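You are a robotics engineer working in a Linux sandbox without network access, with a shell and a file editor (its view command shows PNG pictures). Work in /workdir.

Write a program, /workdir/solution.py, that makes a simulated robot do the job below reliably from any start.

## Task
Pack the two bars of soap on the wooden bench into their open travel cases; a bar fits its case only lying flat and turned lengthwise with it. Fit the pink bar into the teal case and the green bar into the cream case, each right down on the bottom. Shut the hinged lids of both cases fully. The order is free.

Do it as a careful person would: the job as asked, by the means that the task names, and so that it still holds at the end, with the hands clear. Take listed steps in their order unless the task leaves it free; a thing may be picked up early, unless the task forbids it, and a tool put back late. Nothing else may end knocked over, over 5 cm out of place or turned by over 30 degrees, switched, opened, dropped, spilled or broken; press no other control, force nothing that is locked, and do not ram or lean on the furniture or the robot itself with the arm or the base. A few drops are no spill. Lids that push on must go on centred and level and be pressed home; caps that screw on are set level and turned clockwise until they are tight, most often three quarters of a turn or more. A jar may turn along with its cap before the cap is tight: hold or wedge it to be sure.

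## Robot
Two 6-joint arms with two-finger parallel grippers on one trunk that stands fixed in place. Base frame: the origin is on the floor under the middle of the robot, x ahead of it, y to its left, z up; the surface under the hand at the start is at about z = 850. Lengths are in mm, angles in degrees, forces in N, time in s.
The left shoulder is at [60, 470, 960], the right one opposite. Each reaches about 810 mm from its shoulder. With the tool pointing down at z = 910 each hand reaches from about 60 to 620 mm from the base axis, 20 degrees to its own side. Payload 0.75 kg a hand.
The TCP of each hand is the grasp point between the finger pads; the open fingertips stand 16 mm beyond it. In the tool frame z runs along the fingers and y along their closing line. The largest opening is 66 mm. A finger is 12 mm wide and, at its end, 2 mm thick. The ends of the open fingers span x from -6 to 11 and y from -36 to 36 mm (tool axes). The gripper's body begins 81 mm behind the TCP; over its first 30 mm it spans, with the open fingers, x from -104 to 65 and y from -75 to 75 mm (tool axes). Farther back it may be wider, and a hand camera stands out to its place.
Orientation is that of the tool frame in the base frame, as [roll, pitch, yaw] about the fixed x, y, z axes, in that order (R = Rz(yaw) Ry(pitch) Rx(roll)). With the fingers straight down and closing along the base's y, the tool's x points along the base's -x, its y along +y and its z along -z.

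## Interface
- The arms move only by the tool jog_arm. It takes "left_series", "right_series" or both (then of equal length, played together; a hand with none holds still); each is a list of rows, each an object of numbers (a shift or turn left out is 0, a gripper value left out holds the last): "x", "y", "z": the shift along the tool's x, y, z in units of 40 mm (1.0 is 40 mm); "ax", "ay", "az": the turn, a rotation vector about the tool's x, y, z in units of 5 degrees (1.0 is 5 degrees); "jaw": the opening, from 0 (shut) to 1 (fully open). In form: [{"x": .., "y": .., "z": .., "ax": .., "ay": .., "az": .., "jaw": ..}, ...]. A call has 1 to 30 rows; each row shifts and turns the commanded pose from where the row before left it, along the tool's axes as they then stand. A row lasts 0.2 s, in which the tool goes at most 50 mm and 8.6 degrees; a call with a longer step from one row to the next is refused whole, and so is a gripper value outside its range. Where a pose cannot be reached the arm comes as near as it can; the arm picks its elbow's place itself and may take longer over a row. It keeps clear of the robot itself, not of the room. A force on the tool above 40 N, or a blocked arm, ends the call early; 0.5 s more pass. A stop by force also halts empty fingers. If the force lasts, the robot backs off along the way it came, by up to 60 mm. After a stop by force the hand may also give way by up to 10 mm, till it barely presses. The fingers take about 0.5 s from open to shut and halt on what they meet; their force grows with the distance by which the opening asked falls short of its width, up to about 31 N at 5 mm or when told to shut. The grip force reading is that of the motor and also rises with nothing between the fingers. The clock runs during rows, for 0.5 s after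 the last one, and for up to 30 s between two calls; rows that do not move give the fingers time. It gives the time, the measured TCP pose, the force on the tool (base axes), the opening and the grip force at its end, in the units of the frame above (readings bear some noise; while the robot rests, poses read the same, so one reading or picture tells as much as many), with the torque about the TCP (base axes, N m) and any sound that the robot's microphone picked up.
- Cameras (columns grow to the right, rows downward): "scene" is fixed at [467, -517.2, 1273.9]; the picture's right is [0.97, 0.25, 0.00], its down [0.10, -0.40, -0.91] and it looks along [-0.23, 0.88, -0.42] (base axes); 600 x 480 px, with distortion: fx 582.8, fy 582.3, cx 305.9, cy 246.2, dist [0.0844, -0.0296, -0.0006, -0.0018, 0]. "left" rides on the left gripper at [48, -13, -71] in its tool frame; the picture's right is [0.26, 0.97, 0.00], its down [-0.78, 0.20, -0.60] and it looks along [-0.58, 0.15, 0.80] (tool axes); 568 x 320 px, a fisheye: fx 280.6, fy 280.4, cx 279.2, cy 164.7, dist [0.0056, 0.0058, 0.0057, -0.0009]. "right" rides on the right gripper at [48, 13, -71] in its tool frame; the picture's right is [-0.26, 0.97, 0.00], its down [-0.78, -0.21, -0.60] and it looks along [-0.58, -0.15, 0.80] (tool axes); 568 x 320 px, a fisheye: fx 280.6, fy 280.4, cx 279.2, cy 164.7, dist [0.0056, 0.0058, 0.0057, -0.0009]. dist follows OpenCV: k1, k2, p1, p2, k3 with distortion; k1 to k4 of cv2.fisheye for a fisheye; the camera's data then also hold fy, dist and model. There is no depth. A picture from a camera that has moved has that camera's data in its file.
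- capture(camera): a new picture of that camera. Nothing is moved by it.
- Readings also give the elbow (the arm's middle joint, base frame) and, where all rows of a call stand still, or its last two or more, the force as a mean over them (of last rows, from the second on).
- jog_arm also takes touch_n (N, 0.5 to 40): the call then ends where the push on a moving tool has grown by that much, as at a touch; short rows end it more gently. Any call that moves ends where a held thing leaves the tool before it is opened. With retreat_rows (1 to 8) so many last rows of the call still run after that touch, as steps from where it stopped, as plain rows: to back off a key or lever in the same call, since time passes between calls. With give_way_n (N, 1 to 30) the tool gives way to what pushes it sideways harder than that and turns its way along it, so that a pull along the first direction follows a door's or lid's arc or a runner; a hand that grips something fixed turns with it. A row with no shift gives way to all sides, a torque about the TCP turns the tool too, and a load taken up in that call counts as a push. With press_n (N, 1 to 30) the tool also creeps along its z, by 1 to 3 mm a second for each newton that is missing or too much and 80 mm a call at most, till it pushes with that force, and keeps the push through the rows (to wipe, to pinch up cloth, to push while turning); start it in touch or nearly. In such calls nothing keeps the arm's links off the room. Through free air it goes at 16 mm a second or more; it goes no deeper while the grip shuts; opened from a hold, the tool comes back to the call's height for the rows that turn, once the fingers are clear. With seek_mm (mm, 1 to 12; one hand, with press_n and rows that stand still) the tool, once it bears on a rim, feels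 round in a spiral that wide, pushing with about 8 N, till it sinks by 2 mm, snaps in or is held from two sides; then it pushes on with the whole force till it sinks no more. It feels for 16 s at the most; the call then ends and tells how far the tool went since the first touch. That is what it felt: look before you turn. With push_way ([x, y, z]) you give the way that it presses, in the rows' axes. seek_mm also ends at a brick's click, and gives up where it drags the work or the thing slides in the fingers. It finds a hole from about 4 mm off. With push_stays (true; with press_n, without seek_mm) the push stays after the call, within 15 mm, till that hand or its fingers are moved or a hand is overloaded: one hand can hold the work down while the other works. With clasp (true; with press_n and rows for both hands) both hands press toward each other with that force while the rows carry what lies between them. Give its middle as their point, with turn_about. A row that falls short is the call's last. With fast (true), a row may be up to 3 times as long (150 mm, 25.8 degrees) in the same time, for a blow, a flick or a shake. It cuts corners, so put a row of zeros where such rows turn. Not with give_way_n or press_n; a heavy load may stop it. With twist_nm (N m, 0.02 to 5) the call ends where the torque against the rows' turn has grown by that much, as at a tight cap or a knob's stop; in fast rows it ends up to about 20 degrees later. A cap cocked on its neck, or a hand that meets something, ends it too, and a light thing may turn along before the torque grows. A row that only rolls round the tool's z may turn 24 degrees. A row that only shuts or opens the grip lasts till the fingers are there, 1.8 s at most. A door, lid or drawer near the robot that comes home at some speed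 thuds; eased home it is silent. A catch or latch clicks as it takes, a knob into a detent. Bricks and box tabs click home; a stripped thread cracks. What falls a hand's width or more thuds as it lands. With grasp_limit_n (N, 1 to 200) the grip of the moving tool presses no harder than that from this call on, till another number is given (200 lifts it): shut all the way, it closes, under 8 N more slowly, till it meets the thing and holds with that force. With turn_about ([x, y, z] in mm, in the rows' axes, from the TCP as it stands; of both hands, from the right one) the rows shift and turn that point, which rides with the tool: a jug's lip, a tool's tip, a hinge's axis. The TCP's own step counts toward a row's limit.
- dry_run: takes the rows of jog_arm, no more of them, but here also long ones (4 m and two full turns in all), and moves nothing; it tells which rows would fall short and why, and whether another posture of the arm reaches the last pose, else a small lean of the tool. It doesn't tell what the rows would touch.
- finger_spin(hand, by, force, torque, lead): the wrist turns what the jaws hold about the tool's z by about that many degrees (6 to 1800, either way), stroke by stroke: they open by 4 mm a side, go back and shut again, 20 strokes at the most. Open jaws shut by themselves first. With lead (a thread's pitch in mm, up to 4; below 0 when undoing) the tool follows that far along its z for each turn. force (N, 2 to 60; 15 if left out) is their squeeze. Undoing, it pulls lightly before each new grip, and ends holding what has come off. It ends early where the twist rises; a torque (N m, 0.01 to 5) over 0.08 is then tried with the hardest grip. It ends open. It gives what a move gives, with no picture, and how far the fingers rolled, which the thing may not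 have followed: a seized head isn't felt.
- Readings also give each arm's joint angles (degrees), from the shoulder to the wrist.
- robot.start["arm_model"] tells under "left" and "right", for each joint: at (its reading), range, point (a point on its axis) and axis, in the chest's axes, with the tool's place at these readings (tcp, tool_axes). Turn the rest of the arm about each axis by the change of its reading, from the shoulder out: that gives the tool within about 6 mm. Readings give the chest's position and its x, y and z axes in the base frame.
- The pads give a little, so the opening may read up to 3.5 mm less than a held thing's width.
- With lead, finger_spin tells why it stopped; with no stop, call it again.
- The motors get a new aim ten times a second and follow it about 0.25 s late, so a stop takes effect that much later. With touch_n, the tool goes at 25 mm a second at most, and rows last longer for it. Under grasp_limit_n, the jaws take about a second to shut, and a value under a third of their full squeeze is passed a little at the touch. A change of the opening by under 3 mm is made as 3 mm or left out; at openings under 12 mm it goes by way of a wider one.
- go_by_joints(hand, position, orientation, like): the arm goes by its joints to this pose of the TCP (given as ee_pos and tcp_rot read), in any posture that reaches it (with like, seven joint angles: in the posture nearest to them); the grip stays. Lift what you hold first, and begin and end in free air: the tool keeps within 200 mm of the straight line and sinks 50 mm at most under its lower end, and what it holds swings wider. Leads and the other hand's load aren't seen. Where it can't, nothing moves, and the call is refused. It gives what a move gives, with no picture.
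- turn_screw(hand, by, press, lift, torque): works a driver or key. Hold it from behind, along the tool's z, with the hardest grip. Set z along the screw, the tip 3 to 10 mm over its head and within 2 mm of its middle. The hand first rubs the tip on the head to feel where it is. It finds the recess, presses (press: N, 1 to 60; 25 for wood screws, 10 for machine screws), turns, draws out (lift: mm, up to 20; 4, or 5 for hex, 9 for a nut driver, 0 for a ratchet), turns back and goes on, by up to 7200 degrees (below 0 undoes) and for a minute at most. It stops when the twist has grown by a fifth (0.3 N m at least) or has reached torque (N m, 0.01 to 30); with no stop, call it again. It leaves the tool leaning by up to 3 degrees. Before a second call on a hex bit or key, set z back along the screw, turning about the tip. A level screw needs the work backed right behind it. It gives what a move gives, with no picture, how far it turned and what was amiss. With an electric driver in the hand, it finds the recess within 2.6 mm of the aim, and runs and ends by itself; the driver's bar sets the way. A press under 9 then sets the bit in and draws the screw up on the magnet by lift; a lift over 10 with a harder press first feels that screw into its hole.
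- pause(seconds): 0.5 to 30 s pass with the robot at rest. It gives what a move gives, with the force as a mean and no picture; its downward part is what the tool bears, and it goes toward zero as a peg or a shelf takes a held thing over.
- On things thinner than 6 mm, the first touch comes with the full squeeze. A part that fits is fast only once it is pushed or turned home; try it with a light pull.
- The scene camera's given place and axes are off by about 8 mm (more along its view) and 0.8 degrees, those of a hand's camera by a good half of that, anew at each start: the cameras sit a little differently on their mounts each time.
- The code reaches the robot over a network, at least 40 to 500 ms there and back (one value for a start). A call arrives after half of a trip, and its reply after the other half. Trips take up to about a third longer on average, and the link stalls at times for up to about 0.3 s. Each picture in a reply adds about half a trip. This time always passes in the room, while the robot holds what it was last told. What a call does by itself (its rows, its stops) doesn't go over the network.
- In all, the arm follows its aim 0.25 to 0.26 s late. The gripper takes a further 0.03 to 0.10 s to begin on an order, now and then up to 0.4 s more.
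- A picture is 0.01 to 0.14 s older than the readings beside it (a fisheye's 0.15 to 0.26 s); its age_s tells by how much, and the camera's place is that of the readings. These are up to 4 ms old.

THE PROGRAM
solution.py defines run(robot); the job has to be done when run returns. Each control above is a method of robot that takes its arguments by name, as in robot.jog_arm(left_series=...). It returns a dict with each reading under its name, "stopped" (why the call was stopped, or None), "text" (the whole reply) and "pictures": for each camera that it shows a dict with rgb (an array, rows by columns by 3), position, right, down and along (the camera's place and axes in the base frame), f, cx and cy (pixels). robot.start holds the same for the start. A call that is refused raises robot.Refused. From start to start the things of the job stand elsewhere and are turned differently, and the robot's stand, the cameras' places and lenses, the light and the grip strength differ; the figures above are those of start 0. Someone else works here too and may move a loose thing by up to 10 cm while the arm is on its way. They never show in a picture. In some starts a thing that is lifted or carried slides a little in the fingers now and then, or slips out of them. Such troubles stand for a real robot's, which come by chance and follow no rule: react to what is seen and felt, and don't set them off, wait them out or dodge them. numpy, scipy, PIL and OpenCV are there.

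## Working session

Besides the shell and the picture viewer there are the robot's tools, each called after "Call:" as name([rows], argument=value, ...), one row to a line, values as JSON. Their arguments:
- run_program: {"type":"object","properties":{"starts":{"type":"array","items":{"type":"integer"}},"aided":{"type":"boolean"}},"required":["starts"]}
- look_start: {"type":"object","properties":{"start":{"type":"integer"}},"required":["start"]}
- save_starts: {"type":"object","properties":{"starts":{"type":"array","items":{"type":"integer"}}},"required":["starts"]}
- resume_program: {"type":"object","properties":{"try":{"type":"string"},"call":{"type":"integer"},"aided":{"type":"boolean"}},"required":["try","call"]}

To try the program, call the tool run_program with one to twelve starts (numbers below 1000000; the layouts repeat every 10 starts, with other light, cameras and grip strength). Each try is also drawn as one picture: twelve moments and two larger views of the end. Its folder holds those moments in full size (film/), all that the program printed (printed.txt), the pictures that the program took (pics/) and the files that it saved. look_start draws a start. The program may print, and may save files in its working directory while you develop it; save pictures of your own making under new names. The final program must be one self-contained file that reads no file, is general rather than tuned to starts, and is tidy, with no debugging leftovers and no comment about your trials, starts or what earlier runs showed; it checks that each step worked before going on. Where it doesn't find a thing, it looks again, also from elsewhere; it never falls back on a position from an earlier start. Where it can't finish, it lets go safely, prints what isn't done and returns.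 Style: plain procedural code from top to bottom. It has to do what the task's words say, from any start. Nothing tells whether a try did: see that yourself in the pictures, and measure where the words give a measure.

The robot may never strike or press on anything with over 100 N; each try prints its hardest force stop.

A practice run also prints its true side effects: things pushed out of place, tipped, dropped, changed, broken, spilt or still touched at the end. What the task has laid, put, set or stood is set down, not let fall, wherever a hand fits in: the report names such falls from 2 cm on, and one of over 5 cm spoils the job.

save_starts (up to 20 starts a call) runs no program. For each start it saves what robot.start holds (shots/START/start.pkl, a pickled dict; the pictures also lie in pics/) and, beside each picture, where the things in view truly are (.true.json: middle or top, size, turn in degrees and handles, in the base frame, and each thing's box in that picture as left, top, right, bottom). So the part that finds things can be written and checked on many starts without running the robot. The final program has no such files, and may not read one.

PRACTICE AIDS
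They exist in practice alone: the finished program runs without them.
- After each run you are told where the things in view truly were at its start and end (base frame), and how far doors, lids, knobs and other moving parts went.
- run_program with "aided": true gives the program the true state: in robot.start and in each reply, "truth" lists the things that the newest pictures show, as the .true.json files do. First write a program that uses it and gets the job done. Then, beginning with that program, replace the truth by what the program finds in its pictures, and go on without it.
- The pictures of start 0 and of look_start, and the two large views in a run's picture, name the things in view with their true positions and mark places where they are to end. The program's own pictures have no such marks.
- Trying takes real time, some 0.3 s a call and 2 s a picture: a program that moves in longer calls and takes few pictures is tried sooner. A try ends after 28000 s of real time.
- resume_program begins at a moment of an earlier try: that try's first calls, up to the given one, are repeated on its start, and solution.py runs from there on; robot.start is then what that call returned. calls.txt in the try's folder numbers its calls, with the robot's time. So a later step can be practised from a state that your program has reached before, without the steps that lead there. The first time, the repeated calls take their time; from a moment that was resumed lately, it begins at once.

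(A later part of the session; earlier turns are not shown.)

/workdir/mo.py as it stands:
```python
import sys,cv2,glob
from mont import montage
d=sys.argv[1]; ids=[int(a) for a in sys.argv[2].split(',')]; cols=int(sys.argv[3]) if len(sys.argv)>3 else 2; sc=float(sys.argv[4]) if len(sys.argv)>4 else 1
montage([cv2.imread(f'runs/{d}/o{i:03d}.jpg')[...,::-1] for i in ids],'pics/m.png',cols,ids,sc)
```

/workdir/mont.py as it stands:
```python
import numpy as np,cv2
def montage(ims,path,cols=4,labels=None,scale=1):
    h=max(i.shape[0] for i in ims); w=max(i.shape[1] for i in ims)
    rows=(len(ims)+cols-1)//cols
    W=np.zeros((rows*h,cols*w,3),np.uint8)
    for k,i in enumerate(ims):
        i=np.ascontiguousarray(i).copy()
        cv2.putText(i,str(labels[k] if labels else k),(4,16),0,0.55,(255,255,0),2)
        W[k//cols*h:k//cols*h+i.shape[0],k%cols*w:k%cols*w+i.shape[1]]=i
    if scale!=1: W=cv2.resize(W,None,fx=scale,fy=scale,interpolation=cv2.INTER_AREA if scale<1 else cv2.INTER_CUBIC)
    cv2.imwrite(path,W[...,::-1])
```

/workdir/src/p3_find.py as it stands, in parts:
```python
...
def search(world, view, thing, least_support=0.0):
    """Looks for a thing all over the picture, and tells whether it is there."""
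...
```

Call:
run_program(starts=[30,31,32,33,34,35], aided=true)

```text
start 30: the program ran to its end; ended at 858 s after 477 calls; force stops 0; side effects: soap case was pushed out of place; soap case was pushed out of place; picture: runs/015_start30/film.png
truly, at the start (base frame, mm): soap bar middle [371.0, 390.0, 863.0], turned -125.0 degrees; soap case top [422.0, 261.0, 854.0], turned -87.0 degrees; soap case lid middle [476.0, 264.0, 905.0], turned to 125.3 degrees (shut 0.0, open 130.0); soap bar middle [338.0, -53.0, 863.0], turned 29.0 degrees; soap case top [401.0, 53.0, 854.0], turned 32.0 degrees; soap case lid middle [372.0, 98.0, 905.0], turned to 125.3 degrees (shut 0.0, open 130.0); soap case middle [401.0, 53.0, 865.0], turned 32.0 degrees; soap case middle [422.0, 261.0, 865.0], turned -87.0 degrees; vitamin tablet middle [534.0, 262.0, 857.0], turned -90.0 degrees; vitamin tablet middle [534.0, 242.0, 857.0], turned -90.0 degrees; tablet dish middle [545.0, 242.0, 857.0], turned -90.0 degrees; vitamin tablet middle [556.0, 262.0, 857.0], turned -90.0 degrees; vitamin tablet middle [556.0, 242.0, 857.0], turned -90.0 degrees; vitamin tablet middle [556.0, 222.0, 857.0], turned -90.0 degrees; sponge middle [560.0, -210.0, 866.0]; crusher lever middle [655.0, -50.0, 968.0], turned to 85.0 degrees (shut 0.0, open 85.0)
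truly, at the end (base frame, mm): soap bar middle [473.0, 284.0, 867.0], turned -84.0 degrees; soap case top [474.0, 285.0, 854.0], turned -83.0 degrees; soap case lid middle [474.0, 285.0, 884.0], turned to -0.0 degrees (shut 0.0, open 130.0); soap bar middle [380.0, 249.0, 888.0], turned -38.0 degrees; soap case top [397.0, 250.0, 854.0], turned -79.0 degrees; soap case lid middle [443.0, 259.0, 910.0], turned to 111.2 degrees (shut 0.0, open 130.0); soap case middle [397.0, 250.0, 865.0], turned -79.0 degrees; rinse cup middle [560.0, -410.0, 893.0], turned -90.0 degrees; soap case middle [474.0, 285.0, 865.0], turned -83.0 degrees; nail brush middle [560.0, -300.0, 867.0], turned 5.0 degrees; vitamin tablet middle [535.0, 262.0, 857.0], turned -90.0 degrees; vitamin tablet middle [535.0, 242.0, 857.0], turned -90.0 degrees; vitamin tablet middle [557.0, 262.0, 857.0], turned -90.0 degrees; tablet dish middle [546.0, 242.0, 857.0], turned -90.0 degrees; vitamin tablet middle [535.0, 222.0, 857.0], turned -90.0 degrees; vitamin tablet middle [557.0, 242.0, 857.0], turned -90.0 degrees
truly, parts that move: soap case lid turns from 0 (shut) to 130 (open) degrees: 125.3 at the start, 125.3 to 128.2 on the way, 128.2 at the end; soap case lid turns from 0 (shut) to 130 (open) degrees: 125.3 at the start, 125.3 to 125.3 on the way, 125.3 at the end; crusher lever turns from 0 (shut) to 85 (open) degrees: 85 at the start, 85 to 85 on the way, 85 at the end; yellow monday lid turns from 0 (shut) to 115 (open) degrees: -0 at the start, -0 to -0 on the way, -0 at the end; yellow tuesday lid turns from 0 (shut) to 115 (open) degrees: -0 at the start, -0 to -0 on the way, -0 at the end; yellow wednesday lid turns from 0 (shut) to 115 (open) degrees: -0 at the start, -0 to -0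 on the way, -0 at the end; first aid drawer slides from 0 (shut) to 328 (open) mm: 0 at the start, 0 to 0 on the way, 0 at the end; yellow thursday lid turns from 0 (shut) to 115 (open) degrees: -0 at the start, -0 to -0 on the way, -0 at the end
Not done: the green bar is not in the cream case.
Not done: the cream case is not shut.
cpu 117 calls 477 clock 858.3

start 31: the program ran to its end; ended at 267 s after 144 calls; force stops 0; side effects: none; picture: runs/015_start31/film.png
truly, at the start (base frame, mm): soap bar middle [308.0, 454.0, 863.0], turned -143.0 degrees; soap case top [449.0, 254.0, 854.0], turned 109.0 degrees; soap case lid middle [398.0, 237.0, 905.0], turned to 125.3 degrees (shut 0.0, open 130.0); soap bar middle [274.0, -66.0, 863.0], turned -11.0 degrees; soap case top [494.0, 17.0, 854.0], turned 18.0 degrees; soap case lid middle [477.0, 68.0, 905.0], turned to 125.3 degrees (shut 0.0, open 130.0); soap case middle [449.0, 254.0, 865.0], turned 109.0 degrees; soap case middle [494.0, 17.0, 865.0], turned 18.0 degrees; vitamin tablet middle [534.0, 253.0, 857.0], turned -90.0 degrees; vitamin tablet middle [534.0, 233.0, 857.0], turned -90.0 degrees; vitamin tablet middle [556.0, 253.0, 857.0], turned -90.0 degrees; vitamin tablet middle [534.0, 213.0, 857.0], turned -90.0 degrees; tablet dish middle [545.0, 233.0, 857.0], turned -90.0 degrees; vitamin tablet middle [556.0, 233.0, 857.0], turned -90.0 degrees; vitamin tablet middle [556.0, 213.0, 857.0], turned -90.0 degrees; yellow monday lid middle [633.0, 293.0, 872.0], turned to -0.0 degrees (shut 0.0, open 115.0)
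truly, at the end (base frame, mm): soap bar middle [450.0, 249.0, 867.0], turned 109.0 degrees; soap case top [450.0, 254.0, 854.0], turned 109.0 degrees; soap case lid middle [451.0, 255.0, 884.0], turned to -0.0 degrees (shut 0.0, open 130.0); soap bar middle [494.0, 14.0, 867.0], turned 18.0 degrees; soap case top [495.0, 15.0, 854.0], turned 18.0 degrees; soap case lid middle [495.0, 15.0, 884.0], turned to -0.0 degrees (shut 0.0, open 130.0); soap case middle [450.0, 254.0, 865.0], turned 109.0 degrees; rinse cup middle [560.0, -410.0, 893.0], turned -90.0 degrees; rechargeable battery middle [531.0, 585.0, 861.0], turned 180.0 degrees; rechargeable battery middle [552.0, 585.0, 861.0], turned 180.0 degrees; cell dish middle [562.0, 585.0, 858.0], turned -90.0 degrees; nail brush middle [560.0, -300.0, 867.0], turned 5.0 degrees; rechargeable battery middle [573.0, 585.0, 861.0], turned 180.0 degrees; vitamin tablet middle [534.0, 253.0, 857.0], turned -90.0 degrees; vitamin tablet middle [534.0, 233.0, 857.0], turned -90.0 degrees; vitamin tablet middle [556.0, 253.0, 857.0], turned -90.0 degrees
truly, parts that move: soap case lid turns from 0 (shut) to 130 (open) degrees: 125.3 at the start, 125.3 to 126.3 on the way, 126.3 at the end; soap case lid turns from 0 (shut) to 130 (open) degrees: 125.3 at the start, 78 to 126.5 on the way, 78 at the end; yellow monday lid turns from 0 (shut) to 115 (open) degrees: -0 at the start, -0 to -0 on the way, -0 at the end; crusher lever turns from 0 (shut) to 85 (open) degrees: 85 at the start, 85 to 85 on the way, 85 at the end; yellow tuesday lid turns from 0 (shut) to 115 (open) degrees: -0 at the start, -0 to -0 on the way, -0 at the end; yellow wednesday lid turns from 0 (shut) to 115 (open) degrees: -0 at the start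, -0 to -0 on the way, -0 at the end; yellow thursday lid turns from 0 (shut) to 115 (open) degrees: -0 at the start, -0 to -0 on the way, -0 at the end; soap case lid turns from 0 (shut) to 130 (open) degrees: 79.5 at the start, -0 to 79.5 on the way, -0 at the end
cpu 15 calls 144 clock 266.6

start 32: the program ran to its end; ended at 857 s after 468 calls; force stops 0; side effects: soap case was pushed out of place; sponge was pushed out of place; picture: runs/015_start32/film.png
truly, at the start (base frame, mm): soap bar middle [294.0, 272.0, 863.0], turned 84.0 degrees; soap case top [331.0, 71.0, 854.0], turned 102.0 degrees; soap case lid middle [278.0, 60.0, 905.0], turned to 125.3 degrees (shut 0.0, open 130.0); soap bar middle [312.0, -135.0, 863.0], turned 110.0 degrees; soap case top [415.0, -100.0, 854.0], turned -3.0 degrees; soap case lid middle [417.0, -46.0, 905.0], turned to 125.3 degrees (shut 0.0, open 130.0); soap case middle [415.0, -100.0, 865.0], turned -3.0 degrees; soap case middle [331.0, 71.0, 865.0], turned 102.0 degrees; vitamin tablet middle [421.0, 110.0, 857.0], turned -90.0 degrees; vitamin tablet middle [421.0, 130.0, 857.0], turned -90.0 degrees; vitamin tablet middle [421.0, 150.0, 857.0], turned -90.0 degrees; tablet dish middle [432.0, 130.0, 857.0], turned -90.0 degrees; vitamin tablet middle [443.0, 110.0, 857.0], turned -90.0 degrees; vitamin tablet middle [443.0, 130.0, 857.0], turned -90.0 degrees; vitamin tablet middle [443.0, 150.0, 857.0], turned -90.0 degrees; yellow sunday lid middle [520.0, 10.0, 872.0], turned to -0.0 degrees (shut 0.0, open 115.0)
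truly, at the end (base frame, mm): soap bar middle [308.0, 61.0, 867.0], turned 102.0 degrees; soap case top [307.0, 64.0, 854.0], turned 102.0 degrees; soap case lid middle [308.0, 64.0, 884.0], turned to -0.0 degrees (shut 0.0, open 130.0); soap bar middle [603.0, -290.0, 875.0], turned 68.0 degrees; soap case top [409.0, -47.0, 854.0], turned 17.0 degrees; soap case lid middle [393.0, 4.0, 905.0], turned to 125.4 degrees (shut 0.0, open 130.0); rinse cup middle [560.0, -460.0, 893.0], turned -90.0 degrees; rechargeable battery middle [531.0, 535.0, 861.0], turned 180.0 degrees; rechargeable battery middle [552.0, 535.0, 861.0], turned 180.0 degrees; nail brush middle [562.0, -354.0, 867.0], turned -1.0 degrees; cell dish middle [562.0, 535.0, 858.0], turned -90.0 degrees; rechargeable battery middle [573.0, 535.0, 861.0], turned 180.0 degrees; rechargeable battery middle [594.0, 535.0, 861.0], turned 180.0 degrees; vitamin tablet middle [422.0, 150.0, 857.0], turned -89.0 degrees; yellow monday lid middle [520.0, 190.0, 872.0], turned to -0.0 degrees (shut 0.0, open 115.0); vitamin tablet middle [444.0, 151.0, 857.0], turned -89.0 degrees
truly, parts that move: soap case lid turns from 0 (shut) to 130 (open) degrees: 125.3 at the start, 125.3 to 125.3 on the way, 125.3 at the end; soap case lid turns from 0 (shut) to 130 (open) degrees: 125.3 at the start, 125.3 to 125.3 on the way, 125.3 at the end; yellow sunday lid turns from 0 (shut) to 115 (open) degrees: -0 at the start, -0 to -0 on the way, -0 at the end; yellow saturday lid turns from 0 (shut) to 115 (open) degrees: -0 at the start, -0 to -0 on the way, -0 at the end; yellow friday lid turns from 0 (shut) to 115 (open) degrees: -0 at the start, -0 to -0 on the way, -0 at the end; yellow monday lid turns from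 0 (shut) to 115 (open) degrees: -0 at the start, -0 to -0 on the way, -0 at the end; yellow thursday lid turns from 0 (shut) to 115 (open) degrees: -0 at the start, -0 to -0 on the way, -0 at the end; yellow wednesday lid turns from 0 (shut) to 115 (open) degrees: -0 at the start, -0 to -0 on the way, -0 at the end
STOPPED #124 stopped in row 7 (right hand): the held thing left the tool; the commanded pose is now the measured one
Not done: the green bar is not in the cream case.
Not done: the cream case is not shut.
cpu 116 calls 468 clock 857.3

start 33: the program ran to its end; ended at 612 s after 370 calls; force stops 4, the hardest at 40 N; side effects: soap case was pushed out of place; picture: runs/015_start33/film.png
truly, at the start (base frame, mm): soap bar middle [412.0, 328.0, 863.0], turned 24.0 degrees; soap case top [462.0, 124.0, 854.0], turned -50.0 degrees; soap case lid middle [503.0, 159.0, 905.0], turned to 125.3 degrees (shut 0.0, open 130.0); soap bar middle [303.0, -192.0, 863.0], turned -97.0 degrees; soap case top [438.0, -16.0, 854.0], turned 43.0 degrees; soap case lid middle [401.0, 23.0, 905.0], turned to 125.3 degrees (shut 0.0, open 130.0); soap case middle [462.0, 124.0, 865.0], turned -50.0 degrees; soap case middle [438.0, -16.0, 865.0], turned 43.0 degrees; vitamin tablet middle [569.0, 160.0, 857.0], turned -90.0 degrees; vitamin tablet middle [569.0, 180.0, 857.0], turned -90.0 degrees; vitamin tablet middle [569.0, 200.0, 857.0], turned -90.0 degrees; tablet dish middle [580.0, 180.0, 857.0], turned -90.0 degrees; vitamin tablet middle [591.0, 160.0, 857.0], turned -90.0 degrees; vitamin tablet middle [591.0, 180.0, 857.0], turned -90.0 degrees; vitamin tablet middle [591.0, 200.0, 857.0], turned -90.0 degrees; sponge middle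 [560.0, -210.0, 866.0]
truly, at the end (base frame, mm): soap case top [462.0, 126.0, 854.0], turned -50.0 degrees; soap case lid middle [462.0, 125.0, 884.0], turned to -0.0 degrees (shut 0.0, open 130.0); soap bar middle [347.0, 72.0, 867.0], turned -128.0 degrees; soap case top [345.0, 72.0, 854.0], turned 51.0 degrees; soap case lid middle [345.0, 72.0, 884.0], turned to -0.0 degrees (shut 0.0, open 130.0); rinse cup middle [560.0, -410.0, 893.0], turned -90.0 degrees; rechargeable battery middle [531.0, 585.0, 861.0], turned 180.0 degrees; rechargeable battery middle [552.0, 585.0, 861.0], turned 180.0 degrees; cell dish middle [562.0, 585.0, 858.0], turned -90.0 degrees; rechargeable battery middle [573.0, 585.0, 861.0], turned 180.0 degrees; nail brush middle [560.0, -300.0, 867.0], turned 5.0 degrees; rechargeable battery middle [594.0, 585.0, 861.0], turned 180.0 degrees; soap case middle [462.0, 126.0, 865.0], turned -50.0 degrees; sponge middle [560.0, -210.0, 866.0]; vitamin tablet middle [569.0, 200.0, 857.0], turned -90.0 degrees; soap case middle [345.0, 72.0, 865.0], turned 51.0 degrees
truly, parts that move: soap case lid turns from 0 (shut) to 130 (open) degrees: 125.3 at the start, 125.3 to 125.3 on the way, 125.3 at the end; soap case lid turns from 0 (shut) to 130 (open) degrees: 125.3 at the start, 125.3 to 125.3 on the way, 125.3 at the end; crusher lever turns from 0 (shut) to 85 (open) degrees: 85 at the start, 85 to 85 on the way, 85 at the end; yellow wednesday lid turns from 0 (shut) to 115 (open) degrees: -0 at the start, -0 to -0 on the way, -0 at the end; yellow monday lid turns from 0 (shut) to 115 (open) degrees: -0 at the start, -0 to -0 on the way, -0 at the end; yellow tuesday lid turns from 0 (shut) to 115 (open) degrees: -0 at the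 start, -0 to -0 on the way, -0 at the end; yellow saturday lid turns from 0 (shut) to 115 (open) degrees: -0 at the start, -0 to -0 on the way, -0 at the end; soap case lid turns from 0 (shut) to 130 (open) degrees: 125.5 at the start, 125.5 to 125.5 on the way, 125.5 at the end
STOPPED #32 stopped in row 3 (left hand): the force on the tool passed its limit at 40 N (the readings are from after the stop); the commanded pose is now the measured one
STOPPED #56 stopped in row 3 (left hand): the force on the tool passed its limit at 40 N (the readings are from after the stop); the commanded pose is now the measured one
STOPPED #58 stopped in row 3 (left hand): the force on the tool passed its limit at 40 N (the readings are from after the stop); the commanded pose is now the measured one
STOPPED #254 stopped in row 4 (left hand): the force on the tool passed its limit at 40 N (the readings are from after the stop); the commanded pose is now the measured one
cpu 75 calls 370 clock 611.5

start 34: the program ran to its end; ended at 553 s after 290 calls; force stops 0; side effects: soap case was pushed out of place; picture: runs/015_start34/film.png
truly, at the start (base frame, mm): soap bar middle [346.0, 415.0, 863.0], turned 139.0 degrees; soap case top [405.0, 205.0, 854.0], turned 122.0 degrees; soap case lid middle [359.0, 176.0, 905.0], turned to 125.3 degrees (shut 0.0, open 130.0); soap bar middle [316.0, -129.0, 863.0], turned 87.0 degrees; soap case top [391.0, 5.0, 854.0], turned 179.0 degrees; soap case lid middle [390.0, -49.0, 905.0], turned to 125.3 degrees (shut 0.0, open 130.0); soap case middle [391.0, 5.0, 865.0], turned 179.0 degrees; soap case middle [405.0, 205.0, 865.0], turned 122.0 degrees; vitamin tablet middle [534.0, 202.0, 857.0], turned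 -90.0 degrees; vitamin tablet middle [534.0, 182.0, 857.0], turned -90.0 degrees; vitamin tablet middle [534.0, 162.0, 857.0], turned -90.0 degrees; tablet dish middle [545.0, 182.0, 857.0], turned -90.0 degrees; vitamin tablet middle [556.0, 202.0, 857.0], turned -90.0 degrees; vitamin tablet middle [556.0, 182.0, 857.0], turned -90.0 degrees; vitamin tablet middle [556.0, 162.0, 857.0], turned -90.0 degrees; crusher lever middle [655.0, -100.0, 968.0], turned to 85.0 degrees (shut 0.0, open 85.0)
truly, at the end (base frame, mm): soap case top [407.0, 202.0, 854.0], turned 121.0 degrees; soap case lid middle [407.0, 203.0, 884.0], turned to -0.0 degrees (shut 0.0, open 130.0); soap bar middle [400.0, -8.0, 875.0], turned -19.0 degrees; soap case top [384.0, -50.0, 854.0], turned 161.0 degrees; soap case lid middle [366.0, -102.0, 904.0], turned to 126.9 degrees (shut 0.0, open 130.0); rinse cup middle [560.0, -460.0, 893.0], turned -90.0 degrees; rechargeable battery middle [531.0, 535.0, 861.0], turned 180.0 degrees; nail brush middle [560.0, -350.0, 867.0], turned 5.0 degrees; rechargeable battery middle [552.0, 535.0, 861.0], turned 180.0 degrees; soap case middle [407.0, 202.0, 865.0], turned 121.0 degrees; cell dish middle [562.0, 535.0, 858.0], turned -90.0 degrees; rechargeable battery middle [573.0, 535.0, 861.0], turned 180.0 degrees; sponge middle [560.0, -260.0, 866.0]; rechargeable battery middle [594.0, 535.0, 861.0], turned 180.0 degrees; measuring jug middle [571.0, 701.0, 913.0], turned -30.0 degrees; vitamin tablet middle [534.0, 202.0, 857.0], turned -90.0 degrees
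truly, parts that move: soap case lid turns from 0 (shut) to 130 (open) degrees: 125.3 at the start, 125.3 to 125.3 on the way, 125.3 at the end; soap case lid turns from 0 (shut) to 130 (open) degrees: 125.3 at the start, 125.3 to 125.3 on the way, 125.3 at the end; crusher lever turns from 0 (shut) to 85 (open) degrees: 85 at the start, 85 to 85 on the way, 85 at the end; yellow tuesday lid turns from 0 (shut) to 115 (open) degrees: -0 at the start, -0 to -0 on the way, -0 at the end; yellow monday lid turns from 0 (shut) to 115 (open) degrees: -0 at the start, -0 to -0 on the way, -0 at the end; soap case lid turns from 0 (shut) to 130 (open) degrees: 125.5 at the start, -0 to 125.6 on the way, -0 at the end; yellow thursday lid turns from 0 (shut) to 115 (open) degrees: -0 at the start, -0 to -0 on the way, -0 at the end; yellow wednesday lid turns from 0 (shut) to 115 (open) degrees: -0 at the start, -0 to -0 on the way, -0 at the end
Not done: the green bar is not in the cream case.
Not done: the cream case is not shut.
cpu 90 calls 290 clock 553.3

start 35: the program ran to its end; ended at 823 s after 381 calls; force stops 0; side effects: none; picture: runs/015_start35/film.png
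truly, at the start (base frame, mm): soap bar middle [390.0, 311.0, 863.0], turned -154.0 degrees; soap case top [535.0, 209.0, 854.0], turned 7.0 degrees; soap case lid middle [528.0, 262.0, 905.0], turned to 125.3 degrees (shut 0.0, open 130.0); soap bar middle [450.0, -44.0, 863.0], turned 157.0 degrees; soap case top [481.0, 82.0, 854.0], turned -129.0 degrees; soap case lid middle [523.0, 48.0, 905.0], turned to 125.3 degrees (shut 0.0, open 130.0); soap case middle [535.0, 209.0, 865.0], turned 7.0 degrees; vitamin tablet middle [584.0, 279.0, 857.0], turned -90.0 degrees; vitamin tablet middle [584.0, 299.0, 857.0], turned -90.0 degrees; vitamin tablet middle [584.0, 319.0, 857.0], turned -90.0 degrees; soap case middle [481.0, 82.0, 865.0], turned -129.0 degrees; tablet dish middle [595.0, 299.0, 857.0], turned -90.0 degrees; vitamin tablet middle [606.0, 279.0, 857.0], turned -90.0 degrees; vitamin tablet middle [606.0, 299.0, 857.0], turned -90.0 degrees; vitamin tablet middle [606.0, 319.0, 857.0], turned -90.0 degrees; yellow thursday lid middle [683.0, 269.0, 872.0], turned to -0.0 degrees (shut 0.0, open 115.0)
truly, at the end (base frame, mm): soap bar middle [555.0, 37.0, 875.0], turned -28.0 degrees; soap case top [535.0, 210.0, 854.0], turned 7.0 degrees; soap case lid middle [528.0, 264.0, 904.0], turned to 126.7 degrees (shut 0.0, open 130.0); soap bar middle [496.0, -56.0, 863.0], turned 162.0 degrees; soap case top [454.0, 46.0, 854.0], turned -146.0 degrees; soap case lid middle [484.0, 1.0, 905.0], turned to 125.3 degrees (shut 0.0, open 130.0); rinse cup middle [610.0, -460.0, 893.0], turned -90.0 degrees; rechargeable battery middle [581.0, 535.0, 861.0], turned 180.0 degrees; rechargeable battery middle [602.0, 535.0, 861.0], turned 180.0 degrees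; vitamin tablet middle [584.0, 319.0, 857.0], turned -90.0 degrees; nail brush middle [610.0, -350.0, 867.0], turned 5.0 degrees; vitamin tablet middle [584.0, 299.0, 857.0], turned -90.0 degrees; cell dish middle [612.0, 535.0, 858.0], turned -90.0 degrees; vitamin tablet middle [584.0, 279.0, 857.0], turned -90.0 degrees; rechargeable battery middle [623.0, 535.0, 861.0], turned 180.0 degrees; soap case middle [535.0, 210.0, 865.0], turned 7.0 degrees
truly, parts that move: soap case lid turns from 0 (shut) to 130 (open) degrees: 125.3 at the start, 125.3 to 126.7 on the way, 126.7 at the end; soap case lid turns from 0 (shut) to 130 (open) degrees: 125.3 at the start, 125.3 to 125.3 on the way, 125.3 at the end; yellow thursday lid turns from 0 (shut) to 115 (open) degrees: -0 at the start, -0 to -0 on the way, -0 at the end; yellow friday lid turns from 0 (shut) to 115 (open) degrees: -0 at the start, -0 to -0 on the way, -0 at the end; first aid drawer slides from 0 (shut) to 328 (open) mm: 0 at the start, 0 to 0 on the way, 0 at the end; yellow saturday lid turns from 0 (shut) to 115 (open) degrees: -0 at the start, -0 to -0 on the way, -0 at the end; yellow sunday lid turns from 0 (shut) to 115 (open) degrees: -0 at the start, -0 to -0 on the way, -0 at the end; soap case lid turns from 0 (shut) to 130 (open) degrees: 125.3 at the start, 125.3 to 125.3 on the way, 125.3 at the end
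Not done: the pink bar is not in the teal case.
Not done: the teal case is not shut.
Not done: the green bar is not in the cream case.
Not done: the cream case is not shut.
cpu 82 calls 381 clock 822.6
```

```bash
cd /workdir && cat > tr.sh <<'E'
#!/bin/bash
# condensed trace: tr.sh RUN from to
grep -v -e "^ *locate" -e "= locate True" -e "= look_over" -e "anchor_aim" -e "= lift" -e "= release" -e "set_gap .* 66.0" runs/$1/trace.txt | grep -v -E "^ *(travel|step).*-> True" | sed -E 's/ +/ /g; s/TRUE.*//; s/ F \[.*\]//; s/\. /. /g; s/\[ /[/g' | cut -c1-${4:-210} | sed -n "${2:-1},${3:-9999}p"
E
chmod +x tr.sh; ./tr.sh 015_start30 1 125
```

```text
 obs0 #5 no pink | no teal | no green | no cream 
 obs1 #7 no pink | no teal | FOUND green [327. -43.9 850. ]y31 [0. 0.] | FOUND cream [383.4 63.8 850. ]y35 [0. 0.] lid124.2 
 obs2 #9 green 1.00/1.00/1.2 | cream 1.00/0.96/1.4 | no pink | FOUND teal [411.2 268.2 850. ]y-87 [0. 0.] lid124.3 lid125.3 
 obs3 #12 teal 1.00/1.00/1.8 | FOUND pink [370.7 394.1 850. ]y55 [0. 0.] lid125.1 
transfer pink bar
 obs4 #14 teal 0.79/0.90/1.9 | green 0.41/1.00/2.0! | no green | cream 0.70/0.60/1.3 | no cream lid125.0 lid124.7 
 pick left pink bar [3.5 0. 27.7]y180
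 obs5 #17 pink 1.00/1.00/2.1 | teal 0.24/0.94/2.0 lid124.9 
 obs6 #19 pink 0.77/1.00/2.8 
 obs7 #21 pink 0.78/1.00/2.0 
 obs8 #23 pink 0.83/1.00/1.4 
 set_gap left 0 -> None gap 49.3
 lift left
 obs9 #27 pink 0.69/1.00/0.2 held [0.3 0.1 -3.1] [0.3 0.1 -0.2] gap 49.3 
 = pick True
 FAULT drop [-0.5 -26.6 0. ] (0, 0, -14.739967067303457)
 obs10 #30 pink 0.68/1.00/0.3 | teal 0.43/0.88/1.9 | cream 0.59/0.56/0.9 held [0.4 0.1 -3.4] [0.1 0.2 -0.3] gap 49.3 lid124.6 lid121.5 
 place left pink bar [75,35,0]
 = place None
= transfer True
look_over pink bar
 obs11 #37 teal 0.97/0.74/2.1 | cream 0.19/0.57/1.5! | FOUND pink [400.3 257.6 880.5]y77 [-2.3 0.1] lid124.5 BAR [399.8 257.7 893.5] y77 [-2.3 0.1] true [398.0, 258.0, 893.0] y78.0 
 obs12 #39 teal 0.77/0.97/1.9 | green 0.12/0.00/0.0! | cream 0.64/0.85/2.8 | pink 0.72/1.00/0.7 lid124.4 lid124.5 BAR [400.2 257.6 893.6] y77 [-2.2 0.3] true [398.0, 258.0, 893.0] y78.0 
 obs13 #41 teal 0.55/0.93/2.0 | cream 0.47/0.67/1.1 | pink 0.92/1.00/0.9 lid124.5 lid124.4 BAR [400. 257.7 894.1] y77 [-1.4 0.1] true [398.0, 258.0, 893.0] y78.0 
SEATED False [1.2 -24. 31.1] [-1.4 0.1 15.7]
transfer pink bar
 pick left pink bar [-3.5 0. 27.7]y-0
 obs14 #43 teal 0.68/0.89/2.0 | green 0.51/1.00/1.8! | no green | cream 0.75/0.60/1.1 | no cream | pink 0.97/1.00/0.6 lid128.5 lid124.3 BAR [400. 257.7 894.2] y77 [-1.1 0.2] true [398.0, 258.0, 893.0] y78.0 
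 obs15 #45 teal 0.50/0.85/2.3 | green 0.47/1.00/1.5! | no green | cream 0.71/0.61/1.1 | no cream | pink 0.80/1.00/1.5 lid128.1 lid124.3 BAR [400.4 257.4 893.9] y77 [-0.8 0.2] true [398.0, 258.0, 893.0] y78.0 
 obs16 #47 teal 0.48/0.90/1.6 | cream 0.69/0.63/0.9 | no cream | pink 0.80/1.00/0.8 lid127.7 lid124.4 BAR [400.5 257.4 893.7] y77 [-0.6 0.2] true [398.0, 258.0, 893.0] y78.0 
 obs17 #49 teal 0.43/0.89/1.4 | cream 0.57/0.57/0.6 | pink 0.82/1.00/0.9 lid127.6 lid124.4 BAR [400.4 257.5 893.7] y77 [-0.5 0.4] true [398.0, 258.0, 893.0] y78.0 
 set_gap left 0 -> None gap 49.3
 lift left
 obs18 #53 pink 0.69/1.00/0.2 | teal 0.44/0.88/2.0 | cream 0.60/0.55/0.4 held [-0. -0.1 -0.8] [-0.1 -0.3 0.2] gap 49.3 lid127.6 lid124.4 
 = pick True
 lay_down left 0
 obs19 #55 pink 0.69/1.00/0.4 | cream 0.33/0.66/1.0 held [-0. -0. -0.7] [-0.2 1. 0.2] gap 49.3 lid124.4 
 obs20 #57 pink 0.69/1.00/0.2 held [-0. 0. -0.5] [-0.1 0.4 0.3] gap 49.3 
 = lay_down None
= transfer True
look_over pink bar
 obs21 #64 teal 0.61/0.93/0.7 | green 0.12/0.00/0.0! | cream 1.00/0.90/0.9 | FOUND pink [322.1 239. 846.9]y0 [0.7 1.4] lid127.6 lid125.2 BAR [321.8 238.8 859.9] y0 [0.7 1.4] true [319.0, 240.0, 863.0] y0.0 
 obs22 #66 teal 0.94/1.00/1.8 | cream 0.19/0.87/1.1 | pink 1.00/1.00/1.4 lid127.6 lid124.8 BAR [320.9 240.1 862.5] y-0 [0.5 -0.2] true [319.0, 240.0, 863.0] y0.0 
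 obs23 #68 teal 0.30/0.94/1.7 | green 0.75/1.00/2.6 | cream 0.92/0.86/1.2 | pink 1.00/1.00/0.6 lid127.6 lid124.9 BAR [319.6 238.7 863.5] y-0 [0.5 -0.3] true [319.0, 240.0, 863.0] y0.0 
SEATED False [15.5 -105.1 0.5] [0.5 -0.3 87.2]
transfer pink bar
 obs24 #70 teal 0.80/0.75/1.5 | green 0.48/1.00/0.3! | no green | cream 0.68/0.56/1.3 | no cream | pink 0.42/1.00/1.8 lid127.7 lid125.0 BAR [319.1 238.8 863.5] y-0 [0.1 -0.4] true [319.0, 240.0, 863.0] y0.0 
 pick left pink bar [3.5 0. 27.7]y180
 obs25 #72 teal 0.88/0.98/1.5 | pink 1.00/1.00/1.2 lid127.7 BAR [318.9 239. 863.8] y-0 [0.2 -0.4] true [319.0, 240.0, 863.0] y0.0 
 obs26 #74 teal 0.71/0.98/1.4 | pink 0.78/0.99/1.0 lid127.7 BAR [318.8 239.1 864. ] y-0 [0.2 -0.3] true [319.0, 240.0, 863.0] y0.0 
 obs27 #76 teal 0.68/0.99/0.8 | pink 0.78/1.00/0.9 lid127.7 BAR [318.8 239.1 864.2] y-0 [0.1 -0.3] true [319.0, 240.0, 863.0] y0.0 
 obs28 #78 teal 0.64/0.97/0.7 | pink 0.82/1.00/0.6 lid127.7 BAR [318.8 239.1 864.2] y-0 [0.1 -0.4] true [319.0, 240.0, 863.0] y0.0 
 set_gap left 0 -> None gap 49.3
 lift left
 obs29 #82 pink 0.70/1.00/0.5 | teal 0.54/0.99/0.8 held [-0.6 -0. -2.1] [-0.8 -0.4 -0.2] gap 49.3 lid127.7 
 = pick True
 place left pink bar [75,35,0]
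 obs30 #84 pink 0.71/1.00/0.6 | teal 0.43/0.91/1.2 | green 0.29/1.00/0.5! | no green | cream 0.55/0.61/0.8 held [-0.7 0.1 -2.1] [-0.1 0.4 -0.1] gap 49.3 lid127.7 lid124.9 
 obs31 #86 pink 0.70/1.00/0.4 | teal 0.43/0.97/1.7 | cream 0.58/0.58/1.4 held [-0.5 0.1 -2.2] [-0.2 0.1 -0. ] gap 49.3 lid127.7 lid124.9 
 obs32 #88 pink 0.70/1.00/0.4 | teal 0.28/0.93/1.5 | green 0.12/0.00/0.0! | cream 0.50/0.59/1.1 held [-0.4 0.1 -2.2] [0. 0.1 -0.1] gap 49.3 lid127.6 lid125.0 REL est [-0.1 0.2 57. ] true [0.1 1. 55. ] dyaw 0
 obs33 #90 pink 0.70/1.00/0.1 | teal 0.33/0.98/0.7 | cream 0.48/0.56/1.4 held [-0.4 0. -2.3] [0. 0.3 -0.1] gap 49.3 lid127.6 lid125.0 REL est [-0.5 -0.5 49.7] true [0. 0. 48.] dyaw 0
 obs34 #92 pink 0.68/0.98/0.4 | teal 0.36/0.99/1.6 | cream 0.36/0.44/0.3! | no cream held [-0.3 -0.2 -2.4] [-0. 0.5 -0.1] gap 49.3 lid127.6 REL est [-0.4 -0.9 39.7] true [0. 0. 38.] dyaw 0
 obs35 #94 pink 0.69/0.98/0.3 | teal 0.37/0.96/1.6 | cream 0.33/0.44/0.2! | no cream held [-0.2 -0.1 -2.4] [-0.2 0.3 -0.1] gap 49.3 lid127.6 REL est [0.1 -0.1 34.6] true [1. -0.1 33. ] dyaw 0
 release left
 set_gap left 58 -> None gap 58.3
 = place None
= transfer True
look_over pink bar
 obs36 #100 teal 1.00/0.90/1.5 | cream 0.40/0.94/0.5 | pink 0.69/1.00/0.9 lid126.9 lid125.1 BAR [422.5 258.2 869.9] y-87 [0.6 0.4] true [422.0, 260.0, 867.0] y-87.0 
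 obs37 #102 teal 0.79/0.86/2.0 | cream 0.27/0.60/1.8 | pink 0.81/0.95/2.3 lid126.8 lid125.0 BAR [422.7 258.7 869.3] y-87 [0.4 0.4] true [422.0, 260.0, 867.0] y-87.0 
SEATED True [0.6 -1.4 6.3] [0.4 0.4 -0.1]
shut pink bar
 begin_stroke teal case {'cost': '2.2', 'arm': 'left', 'orientation': '[0. 0. 0.]y105', 'stroke': 'f'}
 obs38 #104 teal 0.87/0.81/1.4 | green 0.19/0.00/0.0! | cream 0.51/0.67/1.3 | pink 1.00/0.93/1.9 lid127.2 lid125.0 BAR [422.7 258.7 868.9] y-87 [-0.4 0.8] true [422.0, 260.0, 867.0] y-87.0 
 set_gap left 0 -> None gap 0.0
 obs39 #107 teal 0.52/1.00/2.1 | cream 0.12/0.59/1.1! | pink 0.32/1.00/2.3 lid127.2 BAR [422.5 258.8 868.6] y-87 [-0.3 0.7] true [422.0, 260.0, 867.0] y-87.0 
 = begin_stroke True
 SEATED True [0.9 -0.8 5.6] [-0.3 0.7 -0.1]
= shut None
shut pink bar
 begin_stroke teal case {'cost': '0.0', 'arm': 'left', 'orientation': '[0. 0. 0.]y150', 'stroke': 'f'}
 obs40 #113 teal 0.93/0.88/0.8 | cream 0.13/0.67/0.6! lid80.9 
 set_gap left 0 -> None gap 0.0
 obs41 #116 teal 0.74/1.00/2.4 | cream 0.55/0.80/1.9 lid80.8 lid124.9 
 = begin_stroke True
 SOUND #118 click
 obs42 #122 teal 1.00/0.91/1.2 | cream 0.54/0.97/2.1 lid1.7 lid125.0 
 obs43 #124 teal 1.00/0.90/2.6 | cream 0.35/0.73/1.3 lid1.3 lid124.9 
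= shut None
transfer green bar
 obs44 #127 teal 0.17/1.00/0.6! | green 0.58/1.00/0.6 | cream 0.95/0.96/1.5 lid124.9 
 pick right green bar [-2.4 0. 29.6]y180
 obs45 #129 green 1.00/1.00/0.8 | cream 0.46/0.93/1.4 lid124.9 
 obs46 #131 green 0.63/1.00/0.5 | cream 0.22/0.95/1.1 lid124.9 
 obs47 #133 green 0.68/0.99/1.0 | cream 0.23/0.89/0.9 lid124.9 
 obs48 #135 green 0.76/1.00/1.6 | cream 0.24/0.89/0.7 lid124.9 
 set_gap right 0 -> None gap 49.3
 lift right
 obs49 #139 green 0.72/0.99/0.3 held [-0.7 -0.1 0.2] [-0. 20.1 0.1] gap 49.3 lid124.9 
 = pick True
 FAULT drop [-4.9 -22.3 0. ] (0, 0, 33.685863326835)
 obs50 #141 green 0.72/0.99/0.2 | teal 0.27/1.00/1.3! | no teal | cream 0.22/0.81/1.6 held [-0.5 -0.1 0.1] [0. 20.2 -0.1] gap 49.3 lid124.9 
 place right green bar [75,35,0]
 = place None
= transfer True
look_over green bar
 obs51 #148 teal 0.61/0.88/2.5 | cream 0.75/0.18/0.9! | no cream | FOUND green [361.9 57.3 873.6]y54 [-20.3 -19.1] lid1.2 BAR [360.4 63.3 885. ] y54 [-20.3 -19.1] true [359.0, 61.0, 888.0] y54.0 
 obs52 #150 no cream 
 obs53 #152 teal 0.38/0.80/0.7! | no teal | green 0.61/0.96/1.1! | no green | no cream 
 obs54 #154 teal 1.00/0.84/1.1 | green 1.00/0.94/0.8 | FOUND cream [357. 79.4 850. ]y14 [0. 0.] lid1.2 lid122.4 BAR [359.9 63. 885.9] y53 [-20.3 -19.5] true [359.0, 61.0, 888.0] y54.0 
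 travel [347.3 26.4 983.6]y-94 -> False miss [-74.1 -112.3 132.2] #154
 travel [343.5 15.4 1005.8]y-94 -> False miss [-70.3 -101.3 110.1] #154
 travel [339.7 4.4 1027.9]y-94 -> False miss [-66.5 -90.3 87.9] #154
 obs55 #156 teal 0.69/0.94/1.2 | cream 0.83/0.89/2.5 | green 0.73/1.00/1.1 lid1.0 lid127.0 BAR [359.2 61.8 887.9] y53 [-20.3 -20.3] true [359.0, 61.0, 888.0] y54.0 
 travel [323. 48. 985.6]y-144 -> False miss [19.9 -35.1 -12.4] #156
 travel [312.2 43.8 1007.7]y-144 -> False miss [30.8 -30.9 -34.5] #156
 travel [301.3 39.7 1029.9]y-144 -> False miss [41.7 -26.8 -56.6] #156
 obs56 #158 teal 0.23/1.00/0.9! | cream 0.52/0.94/1.5 | green 0.90/0.99/0.9 lid126.8 BAR [359.4 62.1 887.2] y54 [-20.2 -20.1] true [359.0, 61.0, 888.0] y54.0 
SEATED False [-1.3 -22.9 25.8] [-20.2 -20.1 37.6]
transfer green bar
= transfer False
nudge green bar
 begin_stroke green bar {'cost': '6.0', 'arm': 'right', 'orientation': '[0. 0. 0.]y-120', 'stroke': 'f'}
 obs57 #160 teal 0.38/1.00/0.4 | cream 0.56/0.94/1.4 | green 0.74/1.00/0.6 lid1.0 lid126.9 BAR [359.4 62.1 887.1] y54 [-20.1 -20.2] true [359.0, 61.0, 888.0] y54.0 
 set_gap right 0 -> None gap 0.0
```

```bash
cd /workdir && grep -n -A3 "SEATED\|^nudge" runs/015_start30/trace.txt | grep -E "SEATED|nudge|begin_stroke" | cut -c1-140 | sed -n 8,60p; python3 mo.py 015_start30 11,50,51,55,58,60 2 0.75
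```

```text
250- begin_stroke green bar {'cost': '6.0', 'arm': 'right', 'orientation': '[0. 0. 0.]y-120', 'stroke': 'f'}
276:SEATED False [ -1.4 -22.9  26.1] [-19.8 -20.1  37.6]
279:nudge green bar
280- begin_stroke green bar {'cost': '0.0', 'arm': 'left', 'orientation': '[0. 0. 0.]y126', 'stroke': 'f'}
315:SEATED False [ -1.3 -22.9  25.9] [-19.6 -20.2  37.5]
318:nudge green bar
319- begin_stroke green bar {'cost': '0.0', 'arm': 'left', 'orientation': '[0. 0. 0.]y127', 'stroke': 'f'}
344:SEATED False [ -1.2 -22.9  25.5] [-19.9 -19.9  37.7]
347:nudge green bar
348- begin_stroke green bar {'cost': '0.0', 'arm': 'left', 'orientation': '[0. 0. 0.]y128', 'stroke': 'f'}
373:SEATED False [ -1.4 -22.8  25.9] [-20.  -19.8  37.5]
376:nudge green bar
377- begin_stroke green bar {'cost': '0.0', 'arm': 'left', 'orientation': '[0. 0. 0.]y129', 'stroke': 'f'}
402:SEATED False [ -0.8 -22.8  25.4] [-20.2 -19.9  37.7]
405:nudge green bar
406- begin_stroke green bar {'cost': '0.0', 'arm': 'left', 'orientation': '[0. 0. 0.]y131', 'stroke': 'f'}
431:SEATED False [ -0.9 -22.8  25.8] [-20.5 -19.9  37.6]
434:nudge green bar
435- begin_stroke green bar {'cost': '0.0', 'arm': 'left', 'orientation': '[0. 0. 0.]y133', 'stroke': 'f'}
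460:SEATED False [ -1.  -22.8  26.3] [ 21.   20.3 -37.4]
463:nudge green bar
464- begin_stroke green bar {'cost': '0.0', 'arm': 'left', 'orientation': '[0. 0. 0.]y135', 'stroke': 'f'}
489:SEATED False [ -0.9 -22.6  26.4] [ 21.9  20.6 -36.9]
492:nudge green bar
493- begin_stroke green bar {'cost': '0.0', 'arm': 'left', 'orientation': '[0. 0. 0.]y137', 'stroke': 'f'}
518:SEATED False [ -0.9 -22.5  26.3] [ 21.2  20.5 -37.1]
521:nudge green bar
522- begin_stroke green bar {'cost': '0.0', 'arm': 'left', 'orientation': '[0. 0. 0.]y139', 'stroke': 'f'}
551:SEATED False [ -1.1 -22.8  26.6] [ 21.4  20.6 -37.1]
554:nudge green bar
555- begin_stroke green bar {'cost': '0.0', 'arm': 'left', 'orientation': '[0. 0. 0.]y142', 'stroke': 'f'}
```

View /workdir/pics/m.png

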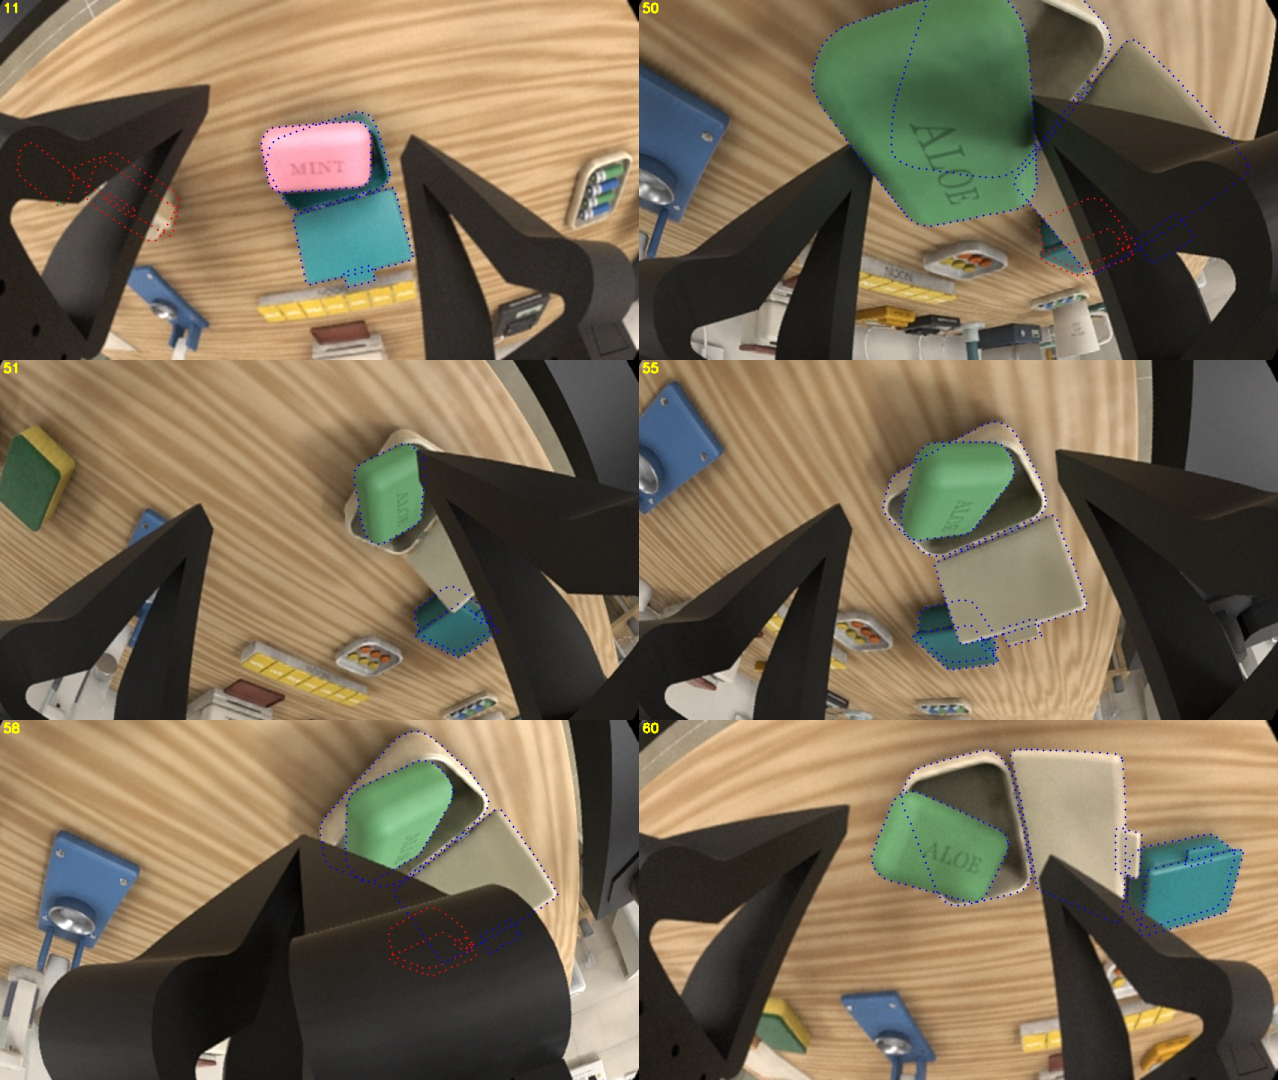

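```bash
cd /workdir && cat > st2.py <<'E'
import re,glob,sys
import numpy as np
n=0
for f in sorted(sum([glob.glob(f'runs/{p}*/trace.txt') for p in sys.argv[1:]],[])):
    seq=[]
    def flush(tag=''):
        global n,seq
        if seq or tag:
            n+=1
            a=np.array(seq); jumps=[(i,round(float(np.linalg.norm(a[i]-a[i-1])),1)) for i in range(1,len(a)) if np.linalg.norm(a[i]-a[i-1])>2.5]
            if jumps or tag or a[0][2]>3: print(f.split('/')[1],len(a),'first',a[0] if len(a) else '',jumps,tag)
        seq=[]
    for l in open(f):
        m=re.search(r'held \[([^\]]*)\]',l)
        if m: seq.append([float(x) for x in m[1].split()])
        if 'left the tool' in l: flush('SLIP '+l.strip()[:40])
        if re.match(r' *(pick|release|= transfer)',l): flush()
print(n)
E
python3 st2.py 011 012 013 014 015; for r in 32 33 34 35; do echo == $r; grep -E "FAULT|SEATED|^nudge|^transfer|= transfer F|STOPPED|= pick|lay_down l|lay_down r|^shut" runs/015_start$r/trace.txt | sed -E 's/ +/ /g' | cut -c1-90 | head -24; done
```

```text
011_start1 7 first [ 0.   0.2 -0.3] [(1, 4.1)] 
011_start2 7 first [ 0.2  0.  -0.5] [(2, 5.3)] 
012_start3 6 first [0.4 0.1 1.9] [(1, 4.7)] 
012_start3 7 first [-0.1 -0.2  0.1] [(1, 5.1)] 
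012_start5 17 first [-0.9  0.3 -1.3] [(10, 4.8)] 
012_start6 7 first [-0.3 -0.1  0.2] [(1, 7.9)] 
012_start9 7 first [-0.4 -0.   0.8] [(1, 3.4)] 
013_start14 5 first [ 0.2 -0.1  1. ] [(1, 3.7)] 
014_start26 1 first [-1.2  0.1 -0.2] [] SLIP STOPPED #25 stopped in row 9 (left hand)
014_start26 7 first [ 0.2 -0.1 -0.6] [(4, 6.1)] 
014_start28 0 first  [] SLIP STOPPED #35 stopped in row 7 (left hand)
014_start28 3 first [-17.4   0.    9.4] [] 
014_start28 10 first [0.6 0.1 0.9] [(1, 10.2)] 
014_start29 7 first [-1.2 -0.   5.3] [(1, 3.5)] 
015_start31 2 first [ 0.5  0.2 -2.8] [(1, 11.8)] 
015_start31 8 first [ 0.7 -0.2  0.7] [(2, 9.7)] 
015_start32 0 first  [] SLIP STOPPED #124 stopped in row 7 (right han
80
== 32
transfer pink bar
 = pick True
 FAULT drop [ -6.6 -36.2 0. ] (0, 0, -5.753973978128507)
SEATED False [ -6.6 -67.2 -0.3] [ 1.4 -0.3 1.5]
transfer pink bar
= transfer False
nudge pink bar
SEATED False [-44. -69.3 -0.2] [ 0.4 -0.8 1. ]
transfer pink bar
 = pick True
SEATED True [-2. 0.8 6. ] [ 0.5 -0.4 -0.1]
shut pink bar
 SEATED True [-1.9 0.8 6. ] [ 0.5 -0.3 -0. ]
shut pink bar
transfer green bar
 STOPPED #124 stopped in row 7 (right hand): the held thing left the tool; the commanded p
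 = pick False
SEATED False [-102.2 -40.9 -0.9] [-1. 0.6 68.6]
transfer green bar
 = pick True
 FAULT drop [ -0.6 -35.5 0. ] (0, 0, 12.620097016987476)
SEATED False [ 9.6 -50.3 24.3] [89.8 -0.1 6.7]
transfer green bar
= transfer False
== 33
transfer pink bar
 = pick True
 FAULT drop [ 46.7 -14.1 0. ] (0, 0, 2.197445442955485)
 STOPPED #32 stopped in row 3 (left hand): the force on the tool passed its limit at 40 N 
SEATED False [ 97.8 -11.3 0.1] [ 0.3 -0.6 4.6]
transfer pink bar
 = pick True
 STOPPED #56 stopped in row 3 (left hand): the force on the tool passed its limit at 40 N 
 STOPPED #58 stopped in row 3 (left hand): the force on the tool passed its limit at 40 N 
SEATED True [0.1 0.8 5. ] [-0. 0.7 0.9]
shut pink bar
 SEATED True [-0. 0.8 4.9] [-0. 0.3 1.1]
shut pink bar
transfer green bar
 = pick True
 FAULT drop [ -7.3 -33.8 0. ] (0, 0, 4.734080469782437)
SEATED False [ -4.2 -42.3 24.2] [89.7 -0.2 3.8]
transfer green bar
= transfer False
nudge green bar
SEATED False [-1.5 -6.7 22.3] [87.7 -2.3 -3. ]
transfer green bar
= transfer False
nudge green bar
== 34
transfer pink bar
 = pick True
 FAULT drop [ 48.5 -11.9 0. ] (0, 0, -18.44006586163038)
SEATED False [ 77.4 -16.8 16.5] [ -0.5 -24.4 -0.4]
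transfer pink bar
 = pick True
SEATED True [-0.1 0.2 5.3] [ 0.1 -1. -0.4]
shut pink bar
 SEATED True [0.3 0.2 5.8] [ 0.2 -0.9 -0.3]
shut pink bar
transfer green bar
 = pick False
transfer green bar
 = pick True
 FAULT drop [ -7.4 -31.9 0. ] (0, 0, 0.7904321861827768)
SEATED False [ -4.1 -71.6 24.6] [89.6 -0.2 -9.7]
transfer green bar
= transfer False
nudge green bar
SEATED False [ -4.5 -58.3 25.7] [87.2 -0.3 -0.3]
transfer green bar
= transfer False
nudge green bar
SEATED False [ -4.5 -58.2 25.7] [87.7 -0.5 -0.4]
== 35
transfer pink bar
 = pick True
 FAULT drop [ -4.2 -39.2 0. ] (0, 0, 1.1037042367917884)
SEATED False [ -5.2 -44. 25. ] [89.6 -0.2 2.2]
transfer pink bar
= transfer False
nudge pink bar
SEATED False [ -2.4 -109.6 25.1] [89.7 -0. -1.3]
transfer pink bar
= transfer False
nudge pink bar
SEATED False [ 0.9 -149.9 24.4] [89.7 0.2 -1.7]
transfer pink bar
= transfer False
nudge pink bar
SEATED False [ -9.3 -186.2 24.6] [89.1 0.3 33.8]
transfer pink bar
= transfer False
nudge pink bar
SEATED False [ -9.5 -186.2 24.7] [89.5 -0. 33.8]
transfer pink bar
= transfer False
nudge pink bar
SEATED False [ -9.6 -186.2 24.7] [89.6 -0.1 33.8]
```

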